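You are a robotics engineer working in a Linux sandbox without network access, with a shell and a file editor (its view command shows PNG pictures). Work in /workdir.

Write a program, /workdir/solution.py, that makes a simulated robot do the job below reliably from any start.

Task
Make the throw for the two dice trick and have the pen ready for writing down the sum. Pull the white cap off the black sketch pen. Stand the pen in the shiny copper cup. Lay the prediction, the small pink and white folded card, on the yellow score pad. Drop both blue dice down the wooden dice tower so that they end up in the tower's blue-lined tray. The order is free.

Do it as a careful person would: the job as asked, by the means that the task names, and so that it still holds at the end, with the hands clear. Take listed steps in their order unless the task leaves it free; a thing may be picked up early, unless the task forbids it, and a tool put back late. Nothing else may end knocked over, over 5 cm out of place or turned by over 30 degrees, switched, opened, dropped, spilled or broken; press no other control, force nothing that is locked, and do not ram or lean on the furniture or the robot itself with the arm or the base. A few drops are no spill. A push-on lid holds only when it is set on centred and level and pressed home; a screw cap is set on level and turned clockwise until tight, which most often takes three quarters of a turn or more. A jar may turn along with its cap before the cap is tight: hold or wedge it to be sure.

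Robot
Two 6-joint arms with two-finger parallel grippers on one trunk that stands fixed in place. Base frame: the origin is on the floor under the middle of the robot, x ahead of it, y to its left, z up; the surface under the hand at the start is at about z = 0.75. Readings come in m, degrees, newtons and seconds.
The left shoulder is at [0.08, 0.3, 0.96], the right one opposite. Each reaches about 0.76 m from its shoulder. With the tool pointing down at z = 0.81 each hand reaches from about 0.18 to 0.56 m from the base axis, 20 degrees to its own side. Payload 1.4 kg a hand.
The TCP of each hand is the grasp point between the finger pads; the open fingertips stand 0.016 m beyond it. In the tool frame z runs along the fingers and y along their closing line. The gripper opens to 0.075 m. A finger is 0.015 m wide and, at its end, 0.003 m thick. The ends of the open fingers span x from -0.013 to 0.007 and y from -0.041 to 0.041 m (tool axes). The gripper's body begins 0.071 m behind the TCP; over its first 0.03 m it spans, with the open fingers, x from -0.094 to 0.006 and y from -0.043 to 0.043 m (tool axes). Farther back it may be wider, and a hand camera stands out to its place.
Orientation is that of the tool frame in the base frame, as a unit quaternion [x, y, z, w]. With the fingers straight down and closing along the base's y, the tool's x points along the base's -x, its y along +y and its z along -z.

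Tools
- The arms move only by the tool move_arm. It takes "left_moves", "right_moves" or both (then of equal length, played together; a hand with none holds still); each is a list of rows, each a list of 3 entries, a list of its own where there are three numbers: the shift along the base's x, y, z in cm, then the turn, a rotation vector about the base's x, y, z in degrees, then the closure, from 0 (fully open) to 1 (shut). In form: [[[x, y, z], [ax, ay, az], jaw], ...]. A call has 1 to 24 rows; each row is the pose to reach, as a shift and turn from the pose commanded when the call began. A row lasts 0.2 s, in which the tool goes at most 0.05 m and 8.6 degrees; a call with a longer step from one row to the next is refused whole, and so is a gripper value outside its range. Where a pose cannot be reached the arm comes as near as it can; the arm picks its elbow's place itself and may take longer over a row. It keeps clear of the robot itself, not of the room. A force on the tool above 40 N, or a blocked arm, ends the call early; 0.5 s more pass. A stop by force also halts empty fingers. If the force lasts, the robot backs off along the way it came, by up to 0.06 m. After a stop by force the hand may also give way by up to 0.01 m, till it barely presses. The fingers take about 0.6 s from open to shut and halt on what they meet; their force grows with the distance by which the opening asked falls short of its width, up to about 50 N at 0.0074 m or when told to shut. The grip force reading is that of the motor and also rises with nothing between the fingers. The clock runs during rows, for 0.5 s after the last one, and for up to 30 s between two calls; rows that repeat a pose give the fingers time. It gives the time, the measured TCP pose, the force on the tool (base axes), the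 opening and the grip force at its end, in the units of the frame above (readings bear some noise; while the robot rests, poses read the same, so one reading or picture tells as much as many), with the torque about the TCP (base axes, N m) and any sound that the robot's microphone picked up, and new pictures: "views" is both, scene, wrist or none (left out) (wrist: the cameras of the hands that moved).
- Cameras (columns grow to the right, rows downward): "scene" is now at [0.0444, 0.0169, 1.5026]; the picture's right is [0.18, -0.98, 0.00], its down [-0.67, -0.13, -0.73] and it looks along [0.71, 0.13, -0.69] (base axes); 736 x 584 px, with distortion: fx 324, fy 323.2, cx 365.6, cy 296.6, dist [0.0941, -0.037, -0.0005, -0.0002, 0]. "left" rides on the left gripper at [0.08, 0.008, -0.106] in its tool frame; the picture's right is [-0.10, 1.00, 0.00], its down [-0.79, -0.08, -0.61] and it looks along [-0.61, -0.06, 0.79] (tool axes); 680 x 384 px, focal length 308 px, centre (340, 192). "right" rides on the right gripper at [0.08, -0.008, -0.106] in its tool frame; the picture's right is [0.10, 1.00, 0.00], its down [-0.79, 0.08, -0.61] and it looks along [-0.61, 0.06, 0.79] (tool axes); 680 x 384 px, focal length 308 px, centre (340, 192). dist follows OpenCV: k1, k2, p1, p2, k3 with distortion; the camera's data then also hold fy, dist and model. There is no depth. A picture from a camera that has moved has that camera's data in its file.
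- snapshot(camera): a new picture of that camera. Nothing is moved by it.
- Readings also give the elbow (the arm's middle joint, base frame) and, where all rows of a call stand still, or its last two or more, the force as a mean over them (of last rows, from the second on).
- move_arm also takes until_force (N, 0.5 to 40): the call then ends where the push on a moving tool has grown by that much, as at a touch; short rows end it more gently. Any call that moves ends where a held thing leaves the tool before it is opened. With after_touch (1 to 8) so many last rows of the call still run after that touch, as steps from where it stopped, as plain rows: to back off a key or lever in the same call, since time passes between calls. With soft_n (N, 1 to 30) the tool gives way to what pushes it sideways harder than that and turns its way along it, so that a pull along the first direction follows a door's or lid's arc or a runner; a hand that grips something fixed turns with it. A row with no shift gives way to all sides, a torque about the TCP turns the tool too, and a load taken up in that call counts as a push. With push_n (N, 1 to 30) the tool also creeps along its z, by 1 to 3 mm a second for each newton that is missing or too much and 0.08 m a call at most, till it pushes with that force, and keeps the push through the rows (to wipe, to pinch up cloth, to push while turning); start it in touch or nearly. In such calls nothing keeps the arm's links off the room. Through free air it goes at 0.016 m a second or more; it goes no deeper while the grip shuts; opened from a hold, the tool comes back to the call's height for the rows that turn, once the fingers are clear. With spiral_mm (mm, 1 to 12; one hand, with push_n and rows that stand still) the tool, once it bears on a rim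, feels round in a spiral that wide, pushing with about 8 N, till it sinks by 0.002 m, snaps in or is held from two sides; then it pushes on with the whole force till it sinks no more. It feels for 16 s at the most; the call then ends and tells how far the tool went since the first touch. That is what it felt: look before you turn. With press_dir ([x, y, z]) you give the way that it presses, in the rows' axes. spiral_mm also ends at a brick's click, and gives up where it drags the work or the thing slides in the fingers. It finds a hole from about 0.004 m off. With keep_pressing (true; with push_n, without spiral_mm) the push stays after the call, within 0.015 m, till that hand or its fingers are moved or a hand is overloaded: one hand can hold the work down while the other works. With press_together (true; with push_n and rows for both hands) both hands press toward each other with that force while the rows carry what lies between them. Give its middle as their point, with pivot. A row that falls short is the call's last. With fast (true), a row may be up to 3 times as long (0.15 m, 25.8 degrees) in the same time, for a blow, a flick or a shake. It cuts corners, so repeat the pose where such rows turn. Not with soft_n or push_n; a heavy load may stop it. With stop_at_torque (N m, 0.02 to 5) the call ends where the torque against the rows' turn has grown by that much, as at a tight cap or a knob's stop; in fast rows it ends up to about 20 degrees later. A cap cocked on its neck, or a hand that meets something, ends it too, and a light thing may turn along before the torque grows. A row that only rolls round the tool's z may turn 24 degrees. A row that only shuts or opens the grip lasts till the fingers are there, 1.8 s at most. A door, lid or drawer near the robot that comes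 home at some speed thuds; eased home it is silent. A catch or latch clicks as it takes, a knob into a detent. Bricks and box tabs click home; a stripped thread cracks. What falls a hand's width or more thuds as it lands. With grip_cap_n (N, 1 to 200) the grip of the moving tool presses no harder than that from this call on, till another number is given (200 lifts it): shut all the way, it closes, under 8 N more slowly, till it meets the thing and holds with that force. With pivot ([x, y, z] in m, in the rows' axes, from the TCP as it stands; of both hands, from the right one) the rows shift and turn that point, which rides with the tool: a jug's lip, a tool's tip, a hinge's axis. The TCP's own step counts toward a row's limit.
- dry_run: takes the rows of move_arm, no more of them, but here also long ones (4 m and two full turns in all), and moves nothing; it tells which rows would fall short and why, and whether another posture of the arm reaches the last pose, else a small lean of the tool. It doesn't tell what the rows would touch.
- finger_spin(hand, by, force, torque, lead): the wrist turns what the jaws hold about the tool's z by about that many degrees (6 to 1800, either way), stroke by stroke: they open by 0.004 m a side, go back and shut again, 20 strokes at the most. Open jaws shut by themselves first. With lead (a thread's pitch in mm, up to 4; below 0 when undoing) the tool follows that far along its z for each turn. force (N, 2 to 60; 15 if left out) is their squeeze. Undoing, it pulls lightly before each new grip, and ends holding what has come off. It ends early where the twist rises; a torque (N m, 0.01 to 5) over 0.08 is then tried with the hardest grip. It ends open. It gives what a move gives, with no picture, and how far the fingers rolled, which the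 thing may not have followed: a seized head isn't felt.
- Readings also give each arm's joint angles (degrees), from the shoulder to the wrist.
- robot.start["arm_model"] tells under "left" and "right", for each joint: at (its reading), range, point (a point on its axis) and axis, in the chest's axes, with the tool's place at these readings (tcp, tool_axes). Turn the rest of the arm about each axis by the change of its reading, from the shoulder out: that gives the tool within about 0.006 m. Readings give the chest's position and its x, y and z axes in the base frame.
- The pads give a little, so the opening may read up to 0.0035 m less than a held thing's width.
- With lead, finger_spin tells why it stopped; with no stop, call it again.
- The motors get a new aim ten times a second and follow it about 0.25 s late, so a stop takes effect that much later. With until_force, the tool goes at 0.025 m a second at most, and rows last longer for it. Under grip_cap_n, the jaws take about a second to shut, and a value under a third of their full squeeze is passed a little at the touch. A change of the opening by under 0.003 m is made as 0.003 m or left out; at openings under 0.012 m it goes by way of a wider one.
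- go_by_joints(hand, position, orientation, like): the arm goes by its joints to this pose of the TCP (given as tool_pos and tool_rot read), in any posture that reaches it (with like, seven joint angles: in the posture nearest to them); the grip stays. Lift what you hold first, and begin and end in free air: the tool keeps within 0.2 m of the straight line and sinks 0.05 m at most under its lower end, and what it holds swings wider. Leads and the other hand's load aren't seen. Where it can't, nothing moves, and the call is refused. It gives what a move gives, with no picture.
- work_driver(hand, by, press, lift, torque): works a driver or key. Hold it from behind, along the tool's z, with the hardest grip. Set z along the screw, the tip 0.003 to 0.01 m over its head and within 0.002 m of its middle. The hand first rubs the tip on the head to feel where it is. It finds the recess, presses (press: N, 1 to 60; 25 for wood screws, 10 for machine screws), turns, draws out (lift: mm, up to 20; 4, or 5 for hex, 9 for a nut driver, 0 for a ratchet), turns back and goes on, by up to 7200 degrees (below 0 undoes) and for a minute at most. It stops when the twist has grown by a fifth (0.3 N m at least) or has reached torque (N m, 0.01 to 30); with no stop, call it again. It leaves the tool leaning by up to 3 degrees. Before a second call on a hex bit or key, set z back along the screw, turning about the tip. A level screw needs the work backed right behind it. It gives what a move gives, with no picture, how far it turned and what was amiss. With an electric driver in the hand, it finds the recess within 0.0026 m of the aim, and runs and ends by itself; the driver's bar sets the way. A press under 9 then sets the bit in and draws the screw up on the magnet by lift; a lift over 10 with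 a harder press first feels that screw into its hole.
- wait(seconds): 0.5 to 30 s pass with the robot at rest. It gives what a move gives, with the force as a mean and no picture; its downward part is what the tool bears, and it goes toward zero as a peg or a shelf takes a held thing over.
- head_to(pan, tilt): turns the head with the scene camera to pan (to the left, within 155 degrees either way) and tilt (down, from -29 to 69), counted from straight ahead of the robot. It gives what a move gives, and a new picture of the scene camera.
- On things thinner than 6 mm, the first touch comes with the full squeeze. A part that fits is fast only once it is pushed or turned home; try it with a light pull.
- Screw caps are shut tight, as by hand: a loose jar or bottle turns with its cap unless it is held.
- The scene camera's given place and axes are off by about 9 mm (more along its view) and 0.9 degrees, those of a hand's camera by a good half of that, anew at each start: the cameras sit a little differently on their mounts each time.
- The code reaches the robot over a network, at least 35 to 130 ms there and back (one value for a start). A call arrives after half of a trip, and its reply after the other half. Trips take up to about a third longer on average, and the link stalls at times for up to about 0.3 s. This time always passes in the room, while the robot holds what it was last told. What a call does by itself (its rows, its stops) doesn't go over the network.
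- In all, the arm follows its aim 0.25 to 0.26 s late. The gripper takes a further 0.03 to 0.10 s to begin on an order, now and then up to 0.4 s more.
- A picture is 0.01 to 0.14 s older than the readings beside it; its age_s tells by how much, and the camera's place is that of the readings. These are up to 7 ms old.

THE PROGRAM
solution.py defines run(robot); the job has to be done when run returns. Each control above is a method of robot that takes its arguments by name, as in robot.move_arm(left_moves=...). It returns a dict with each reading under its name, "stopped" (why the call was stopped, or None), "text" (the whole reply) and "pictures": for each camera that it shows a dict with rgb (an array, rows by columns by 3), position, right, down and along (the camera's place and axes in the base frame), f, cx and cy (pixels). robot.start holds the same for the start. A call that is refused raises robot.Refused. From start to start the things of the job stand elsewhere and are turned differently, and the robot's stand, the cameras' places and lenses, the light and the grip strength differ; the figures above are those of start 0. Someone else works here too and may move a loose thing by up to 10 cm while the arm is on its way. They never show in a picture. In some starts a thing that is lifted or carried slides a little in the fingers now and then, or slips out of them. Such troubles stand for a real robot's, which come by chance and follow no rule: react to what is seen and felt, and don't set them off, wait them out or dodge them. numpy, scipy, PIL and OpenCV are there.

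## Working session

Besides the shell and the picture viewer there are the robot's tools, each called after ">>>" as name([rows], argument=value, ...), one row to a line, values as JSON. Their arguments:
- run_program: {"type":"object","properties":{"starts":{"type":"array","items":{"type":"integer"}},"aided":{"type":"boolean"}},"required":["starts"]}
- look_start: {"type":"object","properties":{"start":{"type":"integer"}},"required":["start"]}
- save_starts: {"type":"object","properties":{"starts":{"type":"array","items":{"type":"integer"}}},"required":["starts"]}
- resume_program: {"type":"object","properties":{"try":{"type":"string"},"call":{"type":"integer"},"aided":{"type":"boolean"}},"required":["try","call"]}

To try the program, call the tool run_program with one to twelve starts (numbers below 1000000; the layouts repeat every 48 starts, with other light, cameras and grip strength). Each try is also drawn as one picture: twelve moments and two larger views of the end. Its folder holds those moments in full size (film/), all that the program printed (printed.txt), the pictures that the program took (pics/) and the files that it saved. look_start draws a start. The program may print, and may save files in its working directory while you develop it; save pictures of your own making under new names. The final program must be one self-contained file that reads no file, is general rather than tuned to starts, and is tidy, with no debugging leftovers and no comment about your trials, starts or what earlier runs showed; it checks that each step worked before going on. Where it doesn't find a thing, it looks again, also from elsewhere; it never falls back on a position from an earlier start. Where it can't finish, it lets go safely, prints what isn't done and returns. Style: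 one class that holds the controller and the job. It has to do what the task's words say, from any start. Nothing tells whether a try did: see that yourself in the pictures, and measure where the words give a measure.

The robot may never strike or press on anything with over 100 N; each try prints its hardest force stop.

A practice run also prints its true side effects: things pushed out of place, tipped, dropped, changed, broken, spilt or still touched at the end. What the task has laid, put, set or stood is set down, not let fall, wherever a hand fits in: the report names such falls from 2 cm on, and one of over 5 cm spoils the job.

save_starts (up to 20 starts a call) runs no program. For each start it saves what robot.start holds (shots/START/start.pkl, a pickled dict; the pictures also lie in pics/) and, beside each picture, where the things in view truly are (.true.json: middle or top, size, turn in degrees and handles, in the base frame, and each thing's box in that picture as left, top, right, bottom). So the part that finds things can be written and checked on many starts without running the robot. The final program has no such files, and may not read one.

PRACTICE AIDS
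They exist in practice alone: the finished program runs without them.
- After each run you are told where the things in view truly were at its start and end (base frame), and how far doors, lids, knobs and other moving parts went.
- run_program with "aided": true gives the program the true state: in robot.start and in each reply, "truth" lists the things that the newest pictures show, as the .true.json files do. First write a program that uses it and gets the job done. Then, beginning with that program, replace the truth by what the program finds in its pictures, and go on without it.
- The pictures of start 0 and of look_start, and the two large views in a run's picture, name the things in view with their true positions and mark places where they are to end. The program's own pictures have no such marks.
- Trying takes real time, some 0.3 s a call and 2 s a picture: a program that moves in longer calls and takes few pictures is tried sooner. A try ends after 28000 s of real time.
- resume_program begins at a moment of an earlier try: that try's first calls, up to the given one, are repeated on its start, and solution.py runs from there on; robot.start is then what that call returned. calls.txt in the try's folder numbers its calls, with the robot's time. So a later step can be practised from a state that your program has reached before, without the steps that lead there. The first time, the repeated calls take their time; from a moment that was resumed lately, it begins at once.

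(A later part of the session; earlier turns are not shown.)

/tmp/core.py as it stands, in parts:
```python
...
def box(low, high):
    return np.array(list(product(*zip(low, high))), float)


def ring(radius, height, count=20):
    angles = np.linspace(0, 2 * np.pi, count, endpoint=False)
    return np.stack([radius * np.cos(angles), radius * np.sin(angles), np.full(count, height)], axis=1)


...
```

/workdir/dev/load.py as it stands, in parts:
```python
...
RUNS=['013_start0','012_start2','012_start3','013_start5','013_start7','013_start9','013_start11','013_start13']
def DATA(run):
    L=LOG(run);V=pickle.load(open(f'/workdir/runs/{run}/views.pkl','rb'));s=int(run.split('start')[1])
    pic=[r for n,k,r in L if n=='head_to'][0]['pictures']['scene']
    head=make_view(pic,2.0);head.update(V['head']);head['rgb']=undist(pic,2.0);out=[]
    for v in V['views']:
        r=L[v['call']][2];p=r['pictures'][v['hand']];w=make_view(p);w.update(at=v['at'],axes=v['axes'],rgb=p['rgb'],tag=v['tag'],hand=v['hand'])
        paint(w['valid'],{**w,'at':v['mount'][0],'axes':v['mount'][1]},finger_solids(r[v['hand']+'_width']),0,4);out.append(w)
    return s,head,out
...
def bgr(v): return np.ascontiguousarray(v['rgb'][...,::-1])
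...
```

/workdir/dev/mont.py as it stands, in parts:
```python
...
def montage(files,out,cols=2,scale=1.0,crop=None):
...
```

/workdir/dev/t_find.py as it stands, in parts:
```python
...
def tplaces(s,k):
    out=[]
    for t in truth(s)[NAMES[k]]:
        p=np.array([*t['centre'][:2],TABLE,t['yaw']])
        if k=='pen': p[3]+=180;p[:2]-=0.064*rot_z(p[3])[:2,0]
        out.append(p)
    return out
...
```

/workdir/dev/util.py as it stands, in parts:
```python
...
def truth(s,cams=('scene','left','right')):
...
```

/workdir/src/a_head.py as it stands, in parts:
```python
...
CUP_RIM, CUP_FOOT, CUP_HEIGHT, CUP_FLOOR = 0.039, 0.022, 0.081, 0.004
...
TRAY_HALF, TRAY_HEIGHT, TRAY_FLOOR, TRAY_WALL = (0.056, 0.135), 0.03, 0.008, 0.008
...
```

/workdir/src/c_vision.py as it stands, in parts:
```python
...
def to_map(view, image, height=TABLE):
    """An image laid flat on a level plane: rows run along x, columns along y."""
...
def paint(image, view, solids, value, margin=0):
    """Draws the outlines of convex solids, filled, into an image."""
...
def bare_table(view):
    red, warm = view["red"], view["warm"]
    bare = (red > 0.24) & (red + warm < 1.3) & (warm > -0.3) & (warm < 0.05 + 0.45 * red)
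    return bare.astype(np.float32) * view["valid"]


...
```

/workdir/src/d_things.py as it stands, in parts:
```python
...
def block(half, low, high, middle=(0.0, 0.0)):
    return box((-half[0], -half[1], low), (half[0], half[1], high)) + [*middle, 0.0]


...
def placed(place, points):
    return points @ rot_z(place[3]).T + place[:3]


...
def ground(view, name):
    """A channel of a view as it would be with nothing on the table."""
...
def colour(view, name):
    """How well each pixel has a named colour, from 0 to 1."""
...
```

```bash
cd /workdir; cat dev/build.sh dev/rec.py dev/exp4.py dev/load.py dev/t_find.py; cat dev/util.py
```

```text
#!/bin/bash
# usage: build.sh [extra dev files]; concatenates the sources
cd /workdir; cat src/[a-y]_*.py > /tmp/core.py
if [ $# -eq 0 ]; then cat /tmp/core.py src/z_run.py > solution.py; else cat /tmp/core.py dev/rec.py "$@" > solution.py; fi
python3 -m py_compile solution.py


import pickle, sys, time, json, traceback
np.set_printoptions(precision=4, suppress=True, linewidth=200)
class Rec:
    """dev: records all calls"""
    def __init__(s, robot):
        s._r = robot; s.start = robot.start; s.Refused = robot.Refused; s.log = [('start', {}, robot.start)]
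    def __getattr__(s, n):
        f = getattr(s._r, n)
        def g(**k):
            try: r = f(**k)
            except s._r.Refused as e:
                s.log.append((n, k, {'refused': str(e)})); raise
            s.log.append((n, k, r)); return r
        return g
    def save(s): pickle.dump(s.log, open('log.pkl', 'wb'))
def start_no():
    import os
    return int(os.getcwd().split('start')[-1].split('_')[0])
def true_places(s):
    sys.path.insert(0, '/workdir/dev')
    import util
    T = util.truth(s); P = {}
    for n, k in (('tower', 'dice tower'), ('cup', 'conjuring cup'), ('pad', 'score pad'), ('card', 'folded card')):
        t = T[k][0]; P[n] = np.array([*t['centre'][:2], TABLE, t['yaw']])
    for i, t in enumerate(T['blue die']): P[f'die {i}'] = np.array([*t['centre'][:2], TABLE, t['yaw']])
    return P, T
def run(robot):
    robot = Rec(robot)
    try:
        d = DiceTrick(robot); s = start_no(); P, T = true_places(s); d.places = P
        def go(h, q, direct=False):
            a0 = d.read_joints(h)
            d.drive(h, [q]) if direct else d.travel(h, q)
            lag = d.aim[h] - d.read_joints(h)
            if 0: print(h[0], 'move', (d.read_joints(h)-a0).round(0), 'lag*way', (lag*d.last_way).round(2), 'way', d.last_way.astype(int), 'err', ((d.pose(h)[0]-forward(h, q)[0])*1e3).round(1))
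        for h in HANDS:
            go(h, solve(h, np.array([0.27, 0.3*SIDE[h], 0.93]), tool_axes(0)), True); go(h, PARKED, True)
        d.reading = robot.head_to(pan=0, tilt=55); pic = d.reading['pictures']['scene']
        d.backdrop = make_view(pic, 2.0); d.given_head = d.backdrop['at'], d.backdrop['axes']
        views = []
        def look(h, tag):
            t0 = time.time(); v = d.look(h); p, R = d.pose(h)
            print(h[0], tag, v['matches'], 'play', d.play[h].round(1), 'dq', d.errors[ERROR_PART[h]][:6].round(1), 'head', d.errors[:3].round(1), (d.errors[3:6]*1e3).round(0))
            views.append(dict(tag=tag, hand=h, at=v['at'], axes=v['axes'], call=len(robot.log)-1, pose=(p, R), mount=d.mount(h))); return v
        for h in HANDS:
            vs = []
            for p, hd, tl in (((0.36, 0.3, 0.9), 10, 10), ((0.36, 0.08, 0.88), -70, 12), ((0.4, 0.05, 0.9), -10, 25), ((0.48, 0.1, 0.9), -60, 15)):
                q = solve(h, np.array(p)*[1, SIDE[h], 1], tool_axes(hd*SIDE[h], tl))
                if q is None or d.clearance_test(h)(q) < 0.04: print('skip', p); continue
                go(h, q); vs.append(look(h, 'cal'))
                pass
            print('mount', len(vs), d.calibrate_mount(h, vs), (d.errors[ERROR_PART[h]][15:]*1e3).round(1))
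            targets = {n: p[:3]+[0, 0, 0.01] for n, p in P.items() if n != 'tower'}
            targets['cup'][2] = 0.85; targets['pen'] = np.array(T['black sketch pen'][0]['centre'])
            targets['tower'] = P['tower'][:3] + rot_z(P['tower'][3]) @ [0, 0.08, 0.24]; targets['tray'] = P['tower'][:3] + rot_z(P['tower'][3]) @ [0, -0.06, 0.08]
            for n, p in targets.items():
                if (h == 'right') != (n in ('tower', 'tray')) and n[:3] not in ('die', 'pen'): continue
                cl = d.clearance_test(h); q = None
                for tl, dh in product(range(0, 70, 8), (0, 20, -20, 40, -40)):
                    R = tool_axes(bearing_from(h, p)+dh, tl); q0 = solve(h, p, R); q1 = solve(h, p-0.06*R[:, 2], R)
                    if (q0 is not None or tl >= 48) and q1 is not None and cl(q1) > 0.015: q = q1; break
                if q is None: print('no view', n); continue
                go(h, q); look(h, n)
                if n[:3] == 'die' and tl < 30:
                    R = tool_axes(bearing_from(h, p)+dh, tl); q = solve(h, p+[0, 0, 0.03]+rot_z(bearing_from(h, p))@[-0.04, 0, 0], R)
                    if q is not None and cl(q) > 0.015:
                        go(h, q); look(h, n); d.grip(h, 0.02); p0 = d.pose(h)[0]
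                        def tip():
                            p1, R1 = d.pose(h); return ((np.array([(0.006, 0.011, 0.0155), (0.006, -0.011, 0.0155), (-0.004, 0.011, 0.015), (-0.004, -0.011, 0.015)])@R1.T+p1)[:, 2].min()-TABLE)
                        t0 = tip(); out = []
                        for z in (0.008, -0.004, -0.008, -0.012):
                            st = d.drive(h, [solve(h, p0-[0, 0, t0-z], R)], pace=0.3); out.append((round(tip()*1e3, 1), d.reading[h+'_force'][2]))
                        print('TOUCH', h, tl, np.array(out).T.tolist())
                        go(h, q, True); d.grip(h, 0.075)
            go(h, PARKED)
        pickle.dump(dict(views=views, head=d.camera('scene'), errors=d.errors), open('views.pkl', 'wb'))
    finally:
        robot.save(); print('.'*1500)
import sys;sys.path.insert(0,'/workdir/dev')
from util import *
import glob as _g
exec(''.join(open(f).read() for f in sorted(_g.glob('/workdir/src/[a-y]_*.py'))))
def LOG(run): return pickle.load(open(f'/workdir/runs/{run}/log.pkl','rb'))
RUNS=['013_start0','012_start2','012_start3','013_start5','013_start7','013_start9','013_start11','013_start13']
def DATA(run):
    L=LOG(run);V=pickle.load(open(f'/workdir/runs/{run}/views.pkl','rb'));s=int(run.split('start')[1])
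    pic=[r for n,k,r in L if n=='head_to'][0]['pictures']['scene']
    head=make_view(pic,2.0);head.update(V['head']);head['rgb']=undist(pic,2.0);out=[]
    for v in V['views']:
        r=L[v['call']][2];p=r['pictures'][v['hand']];w=make_view(p);w.update(at=v['at'],axes=v['axes'],rgb=p['rgb'],tag=v['tag'],hand=v['hand'])
        paint(w['valid'],{**w,'at':v['mount'][0],'axes':v['mount'][1]},finger_solids(r[v['hand']+'_width']),0,4);out.append(w)
    return s,head,out
def undist(picture,zoom):
    lens=np.array([[picture["f"],0,picture["cx"]],[0,picture.get("fy",picture["f"]),picture["cy"]],[0,0,1]]);rgb=picture['rgb']
    maps=cv2.initUndistortRectifyMap(lens,np.array(picture.get("dist",[0.0]*5),float),None,np.diag([zoom,zoom,1.0])@lens,(int(rgb.shape[1]*zoom),int(rgb.shape[0]*zoom)),cv2.CV_32FC1)
    return cv2.remap(rgb,*maps,cv2.INTER_LINEAR)
def bgr(v): return np.ascontiguousarray(v['rgb'][...,::-1])
def wire(im,v,pts,col=(0,255,0),k=1):
    u=project(v,pts)*k
    for i in range(8):
        for b in(1,2,4):
            if not i&b: cv2.line(im,tuple(u[i].round().astype(int).tolist()),tuple(u[i|b].round().astype(int).tolist()),col,1)
def crop(im,c,w,h=None):
    h=h or w;c=np.round(c).astype(int);im=cv2.copyMakeBorder(im,h,h,w,w,cv2.BORDER_CONSTANT);x=int(np.clip(c[0]+w-w//2,0,im.shape[1]-w));y=int(np.clip(c[1]+h-h//2,0,im.shape[0]-h));return im[y:y+h,x:x+w].copy()
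exec(open('/workdir/dev/load.py').read())
import time
NAMES={'die':'blue die','cup':'conjuring cup','pad':'score pad','card':'folded card','pen':'black sketch pen','tower':'dice tower','cap':'pen cap'}
def tplaces(s,k):
    out=[]
    for t in truth(s)[NAMES[k]]:
        p=np.array([*t['centre'][:2],TABLE,t['yaw']])
        if k=='pen': p[3]+=180;p[:2]-=0.064*rot_z(p[3])[:2,0]
        out.append(p)
    return out
X,Y=np.mgrid[:MAP_SHAPE[0],:MAP_SHAPE[1]]*MAP_CELL+MAP_CORNER[:,None,None]
REG=((X>0.22)&(X<0.86)&(abs(Y)<0.56)).astype(np.float32)
def report(s,k,view,reg=REG,n=3):
    t0=time.time();F=find(k,view,reg,n);T=tplaces(s,k);o=[]
    for q,p in F:
        t=min(T,key=lambda t:length(t[:2]-p[:2]));e=(p-t)[:2]*1e3
        o.append(f'{q:.2f}:({e[0]:.0f},{e[1]:.0f},{wrap(p[3]-t[3],LOOKS[k][1] or 1):.0f})' if length(e)<40 else f'{q:.2f}@{p[0]:.2f},{p[1]:.2f}')
    return ' '.join(o)+f' [{time.time()-t0:.1f}s]'
if __name__=='__main__':
    D=[DATA(r) for r in RUNS]
    for k in sys.argv[1:]:
        for s,head,vs in D: print(k,s,report(s,k,head))
        if k=='tower':
            ims=[]
            for s,head,vs in D:
                q,p=find(k,head,REG,1)[0];im=np.hstack([crop(i,project(head,p[:3]+[0,0,.1]),380,400) for i in (bgr(head),cv2.cvtColor((colour(head,'tower')*255).astype(np.uint8),cv2.COLOR_GRAY2BGR))]);ims.append(im)
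            montage(ims,'view/a.png',4,0.5)
import sys,json,pickle,os,glob,numpy as np,cv2
sys.path.insert(0,'/workdir/dev')
from kin import *
from mont import montage
np.set_printoptions(precision=4,suppress=True,linewidth=200)
def proj(p,P):
    R=np.array([p['right'],p['down'],p['along']]);q=(np.atleast_2d(P)-p['position'])@R.T;x,y=q[:,0]/q[:,2],q[:,1]/q[:,2]
    if 'dist' in p:
        k=p['dist'];r2=x*x+y*y;g=1+k[0]*r2+k[1]*r2*r2+k[4]*r2**3
        x,y=x*g+2*k[2]*x*y+k[3]*(r2+2*x*x),y*g+k[2]*(r2+2*y*y)+2*k[3]*x*y
    return np.stack([p['f']*x+p['cx'],p.get('fy',p['f'])*y+p['cy']],1)
def pose(st,h): return np.array(st[h+'_tool_pos']),Rot.from_quat(st[h+'_tool_rot']).as_matrix()
SH=sorted(int(x) for x in os.listdir('/workdir/shots'))
def shot(s): return pickle.load(open(f'/workdir/shots/{s}/start.pkl','rb'))
def truth(s,cams=('scene','left','right')):
    th={}
    for k in [x for x in SH if x%48==s%48]:
      for c in cams:
        for t in json.load(open(f'/workdir/shots/{k}/pics/000_{c}.true.json'))['things']:
            t=dict(t);t.pop('box',None);th.setdefault((t['name'],tuple(t.get('centre',t.get('top')))),t)
    out={}
    for (n,_),t in th.items(): out.setdefault(n,[]).append(t)
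    return out
def boxes(s,c): return json.load(open(f'/workdir/shots/{s}/pics/000_{c}.true.json'))['things']
```

View /workdir/start0/pics/000_scene.png

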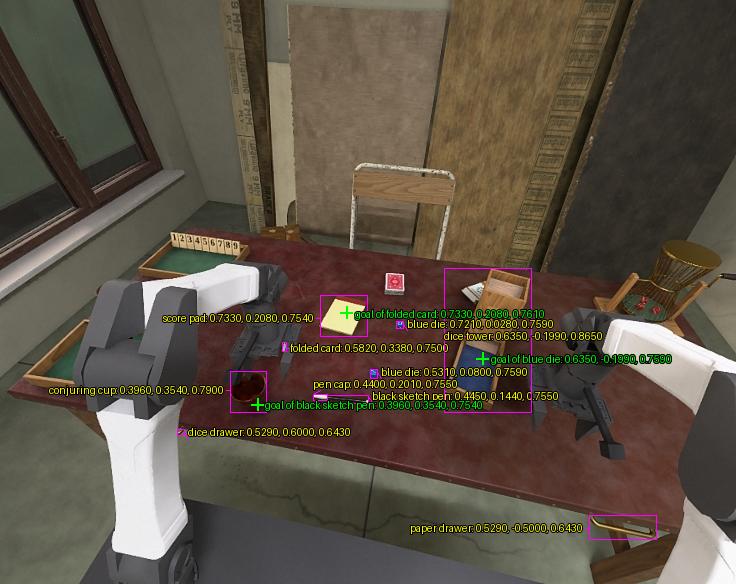

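```bash
cd /workdir; cat > /tmp/a.py <<'E'
exec(open('/workdir/dev/load.py').read())
ims=[]
for r in RUNS[:4]:
    s,head,vs=DATA(r); ims.append(bgr(head)[100:900,150:1350]); print(s,[(v['hand'][0],v['tag']) for v in vs])
montage(ims,'view/a.png',2,0.7)
T=truth(0)
for k,v in T.items(): print(k,v)
E
python3 /tmp/a.py; cat dev/mont.py
```

```text
0 [('l', 'cal'), ('l', 'cup'), ('l', 'pad'), ('l', 'card'), ('l', 'die 0'), ('l', 'die 0'), ('l', 'die 1'), ('l', 'pen'), ('r', 'cal'), ('r', 'die 0'), ('r', 'die 1'), ('r', 'pen'), ('r', 'tower'), ('r', 'tray')]
2 [('l', 'cal'), ('l', 'cal'), ('l', 'cup'), ('l', 'pad'), ('l', 'card'), ('l', 'die 0'), ('l', 'die 0'), ('l', 'die 1'), ('l', 'pen'), ('r', 'cal'), ('r', 'cal'), ('r', 'die 0'), ('r', 'die 0'), ('r', 'die 1'), ('r', 'pen'), ('r', 'tower'), ('r', 'tray')]
3 [('l', 'cal'), ('l', 'cal'), ('l', 'cup'), ('l', 'pad'), ('l', 'card'), ('l', 'die 0'), ('l', 'die 0'), ('l', 'die 1'), ('l', 'die 1'), ('l', 'pen'), ('r', 'cal'), ('r', 'cal'), ('r', 'die 0'), ('r', 'die 0'), ('r', 'die 1'), ('r', 'pen'), ('r', 'tower'), ('r', 'tray')]
5 [('l', 'cal'), ('l', 'cup'), ('l', 'pad'), ('l', 'card'), ('l', 'die 0'), ('l', 'die 0'), ('l', 'die 1'), ('l', 'pen'), ('r', 'cal'), ('r', 'die 0'), ('r', 'die 0'), ('r', 'die 1'), ('r', 'pen'), ('r', 'tower'), ('r', 'tray')]
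black sketch pen [{'name': 'black sketch pen', 'centre': [0.445, 0.144, 0.755], 'size': [0.008, 0.008, 0.128], 'yaw': -85.0, 'tilt': 90, 'foot_top_z': [0.75, 0.759]}]
copper cup [{'name': 'copper cup', 'top': [0.396, 0.354, 0.754], 'size': [0.033, 0.033], 'yaw': -2.0}]
folded card [{'name': 'folded card', 'centre': [0.582, 0.338, 0.75], 'size': [0.044, 0.029, 0.001], 'yaw': 8.0, 'tilt': 0, 'foot_top_z': [0.75, 0.751]}]
score pad [{'name': 'score pad', 'centre': [0.733, 0.208, 0.754], 'size': [0.105, 0.148, 0.008], 'yaw': -98.0, 'tilt': 0, 'foot_top_z': [0.75, 0.758]}]
blue die [{'name': 'blue die', 'centre': [0.531, 0.08, 0.759], 'size': [0.018, 0.018, 0.018], 'yaw': -82.0, 'tilt': 0, 'foot_top_z': [0.75, 0.768]}, {'name': 'blue die', 'centre': [0.721, 0.028, 0.759], 'size': [0.018, 0.018, 0.018], 'yaw': 0.0, 'tilt': 0, 'foot_top_z': [0.75, 0.768]}]
dice tower [{'name': 'dice tower', 'centre': [0.635, -0.199, 0.865], 'size': [0.112, 0.27, 0.23], 'yaw': -105.0, 'tilt': 0, 'foot_top_z': [0.75, 0.98]}]
conjuring cup [{'name': 'conjuring cup', 'centre': [0.396, 0.354, 0.79], 'size': [0.078, 0.076, 0.081], 'yaw': -2.0, 'tilt': 0, 'foot_top_z': [0.75, 0.831]}]
pen cap [{'name': 'pen cap', 'centre': [0.44, 0.201, 0.755], 'size': [0.01, 0.01, 0.034], 'yaw': -85.0, 'tilt': 90, 'foot_top_z': [0.75, 0.76]}]
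folded card leaf [{'name': 'folded card leaf', 'centre': [0.583, 0.331, 0.764], 'moves': 'turns', 'axis': [0.99, 0.14, 0.0], 'pivot': [0.562, 0.321, 0.751], 'now': 0.3, 'shut_open': [-50.0, 120.0]}]
paper drawer [{'name': 'paper drawer', 'centre': [0.529, -0.5, 0.643], 'handles': [[0.325, -0.5, 0.662]], 'moves': 'slides', 'axis': [-1.0, 0.0, 0.0], 'now': 0.0, 'shut_open': [0.0, 0.3]}]
dice drawer [{'name': 'dice drawer', 'centre': [0.529, 0.6, 0.643], 'handles': [[0.325, 0.6, 0.662]], 'moves': 'slides', 'axis': [-1.0, 0.0, 0.0], 'now': 0.0, 'shut_open': [0.0, 0.3]}]
import sys,cv2,numpy as np
def montage(files,out,cols=2,scale=1.0,crop=None):
    ims=[]
    for f in files:
        im=cv2.imread(f) if isinstance(f,str) else f
        if crop: im=im[crop[1]:crop[3],crop[0]:crop[2]]
        im=cv2.resize(im,None,fx=scale,fy=scale,interpolation=cv2.INTER_CUBIC if scale>1 else cv2.INTER_AREA)
        if isinstance(f,str): cv2.putText(im,f[-34:],(3,14),0,0.45,(0,255,255),1)
        ims.append(im)
    h=max(i.shape[0] for i in ims);w=max(i.shape[1] for i in ims)
    rows=(len(ims)+cols-1)//cols
    M=np.zeros((rows*h,cols*w,3),np.uint8)
    for k,i in enumerate(ims):
        M[k//cols*h:k//cols*h+i.shape[0],k%cols*w:k%cols*w+i.shape[1]]=i
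    cv2.imwrite(out,M)
if __name__=='__main__':
    montage(sys.argv[4:],sys.argv[1],int(sys.argv[2]),float(sys.argv[3]))
```

View /workdir/view/a.png

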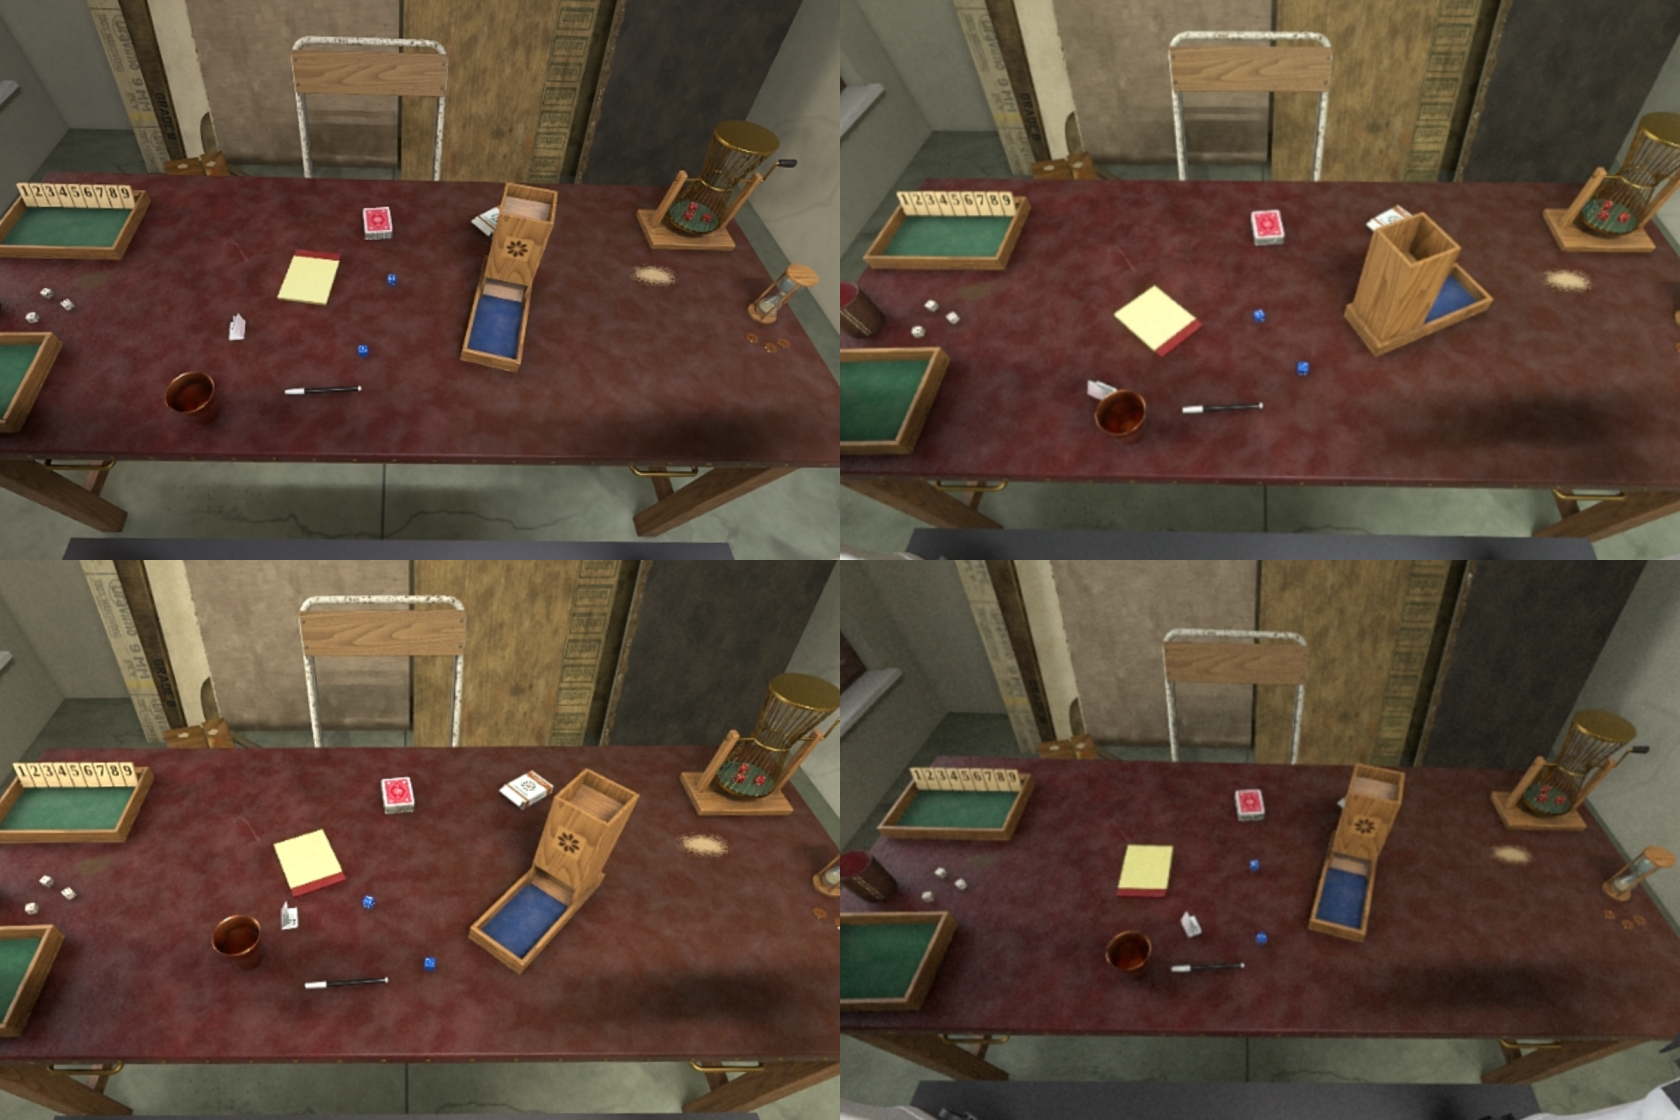

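```bash
cd /workdir; cat > /tmp/a.py <<'E'
exec(open('/workdir/dev/t_find.py').read().split("if __name__")[0])
ims=[]
def stat(v,solids,er=2):
    m=paint(np.zeros(v['red'].shape,np.uint8),v,solids,1);m=cv2.erode(m,np.ones((2*er+1,)*2))*(v['valid']>0)>0
    if m.sum()<10: return '-'
    f=lambda a:'/'.join(f'{x:.2f}' for x in np.percentile(a[m],[15,85]))
    return f"r {f(v['red'])} w {f(v['warm'])} gw {np.median(ground(v,'warm')[m]):.2f} gr {np.median(ground(v,'red')[m]):.2f} g {f(colour(v,'gain'))}"
for r in RUNS:
    s,head,vs=DATA(r)
    pad=tplaces(s,'pad')[0];card=tplaces(s,'card')[0]
    for v in [head]+[v for v in vs if v['tag'] in('pad','card')]:
        t=v.get('tag','head')
        if t!='card': print(s,t,'PAD',stat(v,[placed(pad,block((0.04,0.05),0.008,0.008))]))
        if t!='pad': print(s,t,'CARD',stat(v,[placed(card,c) for c in CARD]))
    b=to_map(head,bare_table(head));ims.append((b[::-1,::-1]*255).astype(np.uint8)[...,None].repeat(3,2))
montage(ims,'view/a.png',3,0.7)
E
python3 /tmp/a.py
```

```text
0 head PAD r 0.02/0.03 w 0.33/0.35 gw 0.12 gr 0.63 g 4.58/4.79
0 head CARD r 0.02/0.11 w -0.03/-0.00 gw 0.09 gr 0.57 g 3.46/4.21
0 pad PAD r 0.03/0.09 w 0.37/0.55 gw 0.18 gr 0.57 g 2.98/3.97
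0 card CARD r -0.00/0.09 w -0.01/0.05 gw 0.13 gr 0.55 g 2.41/4.53
2 head PAD r 0.00/0.01 w 0.27/0.29 gw 0.14 gr 0.60 g 4.21/4.36
2 head CARD r 0.00/0.24 w 0.02/0.08 gw 0.10 gr 0.55 g 1.72/4.00
2 pad PAD r -0.02/-0.01 w 0.03/0.12 gw 0.11 gr 0.53 g 3.03/4.23
2 card CARD r -0.04/0.09 w -0.01/0.00 gw 0.05 gr 0.54 g 3.17/4.85
3 head PAD r -0.00/0.00 w 0.30/0.32 gw 0.14 gr 0.68 g 4.30/4.42
3 head CARD r -0.01/0.04 w 0.02/0.05 gw 0.13 gr 0.60 g 2.65/4.35
3 pad PAD r -0.01/0.03 w 0.22/0.47 gw 0.12 gr 0.67 g 3.93/4.43
3 card CARD r -0.02/0.04 w -0.01/0.03 gw 0.07 gr 0.57 g 2.34/4.46
5 head PAD r 0.02/0.04 w 0.43/0.45 gw 0.11 gr 0.62 g 4.62/5.09
5 head CARD r -0.00/0.58 w 0.02/0.10 gw 0.10 gr 0.59 g 0.96/4.09
5 pad PAD r 0.03/0.07 w 0.35/0.49 gw 0.17 gr 0.58 g 4.30/4.98
5 card CARD r 0.03/0.57 w 0.00/0.09 gw 0.11 gr 0.63 g 1.18/4.70
7 head PAD r -0.00/0.00 w 0.01/0.05 gw 0.18 gr 0.61 g 3.10/3.45
7 head CARD r 0.00/0.12 w 0.00/0.08 gw 0.13 gr 0.54 g 2.00/3.13
7 pad PAD r -0.00/0.00 w 0.09/0.15 gw 0.18 gr 0.63 g 3.58/4.07
7 card CARD r -0.00/0.03 w -0.00/0.08 gw 0.17 gr 0.57 g 2.39/4.06
9 head PAD r 0.03/0.04 w 0.46/0.47 gw 0.13 gr 0.63 g 4.96/5.14
9 head CARD r 0.07/0.14 w -0.01/0.01 gw 0.11 gr 0.51 g 2.63/3.04
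9 pad PAD r -0.00/0.03 w 0.35/0.48 gw 0.15 gr 0.51 g 3.92/4.51
9 card CARD r -0.03/0.09 w -0.03/0.00 gw 0.08 gr 0.53 g 3.07/3.91
11 head PAD r -0.00/0.00 w 0.35/0.37 gw 0.21 gr 0.63 g 4.19/4.49
11 head CARD r 0.16/0.25 w 0.09/0.11 gw 0.15 gr 0.57 g 1.69/2.08
11 pad PAD r 0.00/0.02 w 0.38/0.47 gw 0.19 gr 0.56 g 3.98/4.72
11 card CARD r 0.06/0.22 w 0.05/0.08 gw 0.12 gr 0.58 g 1.61/2.86
13 head PAD r -0.00/0.00 w 0.21/0.23 gw 0.11 gr 0.55 g 3.88/4.19
13 head CARD r 0.01/0.06 w -0.08/-0.04 gw 0.07 gr 0.52 g 2.34/2.80
13 pad PAD r -0.00/0.00 w 0.32/0.38 gw 0.15 gr 0.48 g 3.02/4.05
13 card CARD r 0.06/0.14 w -0.05/-0.00 gw 0.09 gr 0.60 g 2.13/2.93
```

View /workdir/view/a.png

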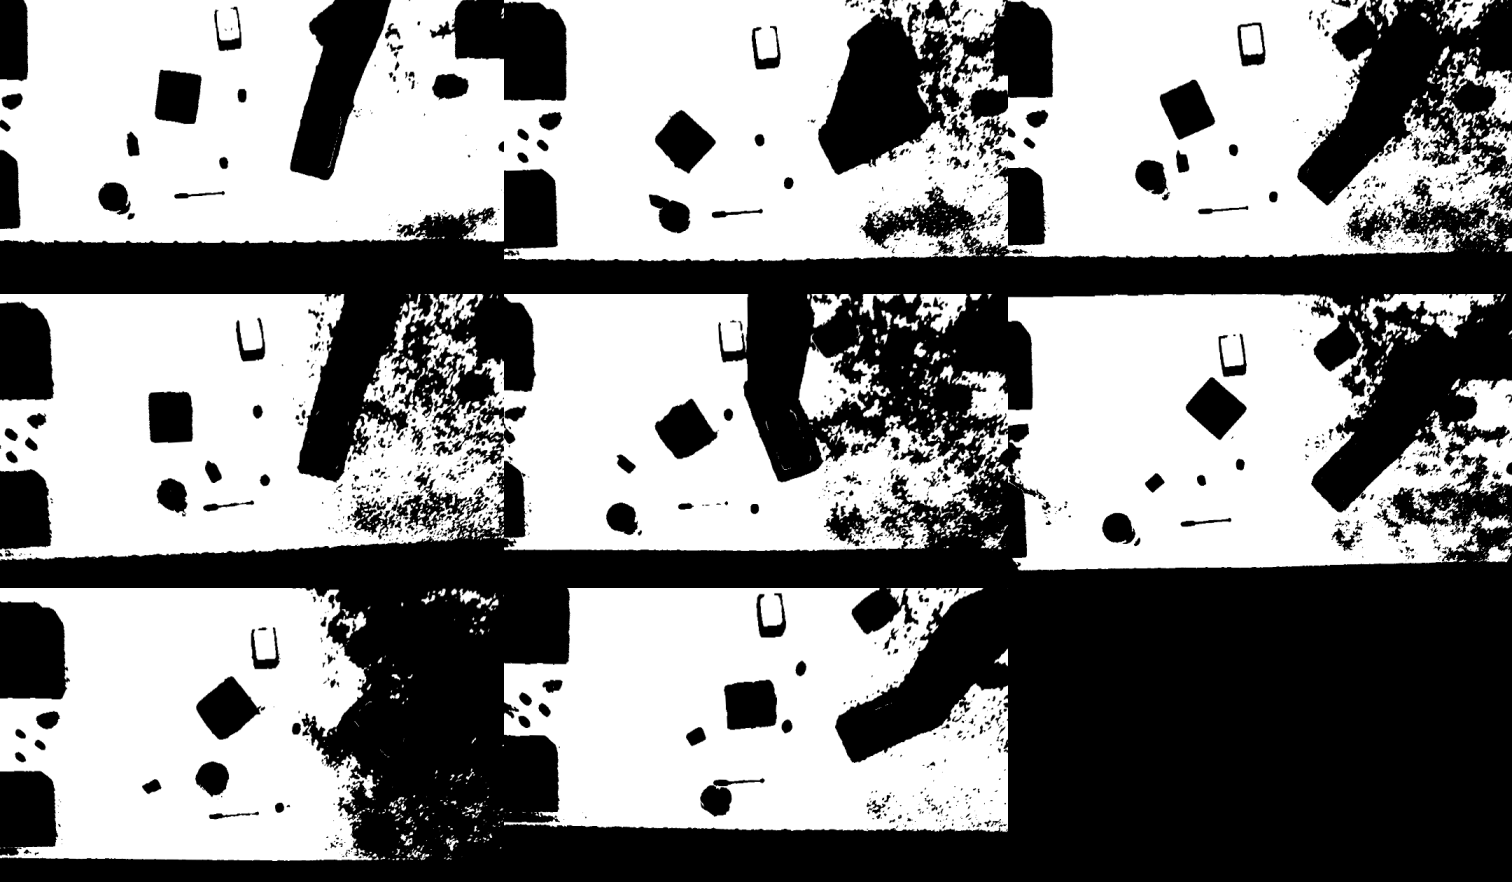

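```bash
cd /workdir; cat > /tmp/a.py <<'E'
exec(open('/workdir/dev/t_find.py').read().split("if __name__")[0])
ims=[]
for r in RUNS:
    s,head,vs=DATA(r)
    tw=tplaces(s,'tower')[0];cup=tplaces(s,'cup')[0]
    for v in [head]+[v for v in vs if v['tag'] in('tray',)]:
        z=lambda:np.zeros(v['red'].shape,np.uint8)
        wood=cv2.erode(paint(z(),v,[placed(tw,SHAFT)],1),np.ones((9,9)))*(v['valid']>0)>0
        cp=cv2.erode(paint(z(),v,[placed(cup,ring(CUP_RIM,CUP_HEIGHT))],1),np.ones((5,5)))*(v['valid']>0)>0
        allt=paint(z(),v,[placed(tw,SHAFT),placed(tw,block(TRAY_HALF,0,.03)),placed(cup,CUP)],1,12)>0
        tab=(paint(z(),v,[box((.42,-.45,.75),(.75,-.0,.75))],1)>0)&~allt&(v['valid']>0)
        tabl=(paint(z(),v,[box((.36,.05,.75),(.75,.5,.75))],1)>0)&~allt&(v['valid']>0)
        im=np.zeros((300,400,3),np.float32)
        for m,c in((tab,(0,0,1)),(wood,(0,1,0)),(tabl,(1,0,0)),(cp,(1,1,0))):
            H=np.histogram2d(v['warm'][m],v['red'][m],bins=(300,400),range=((-.3,1.2),(-.2,1.8)))[0];H=cv2.GaussianBlur(H,(0,0),1)
            im+=(np.log1p(H*3)/max(np.log1p(H.max()*3),1e-3))[...,None]*c
        im=(np.clip(im[::-1],0,1)*255).astype(np.uint8).copy()
        P=lambda r,w:(int((r+.2)*200),int(300-(w+.3)*200))
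        for g in(0,.5,1): cv2.line(im,P(g,-1),P(g,2),(90,90,90));cv2.line(im,P(-1,g),P(2,g),(90,90,90))
        cv2.line(im,P(.24,.05+.45*.24),P(1,.5),(255,255,255));cv2.putText(im,f"{s} {v.get('tag','head')}",(5,15),0,.5,(255,255,255));ims.append(im)
montage(ims,'view/a.png',4,1)
E
python3 /tmp/a.py
```

```text
(no output)
```

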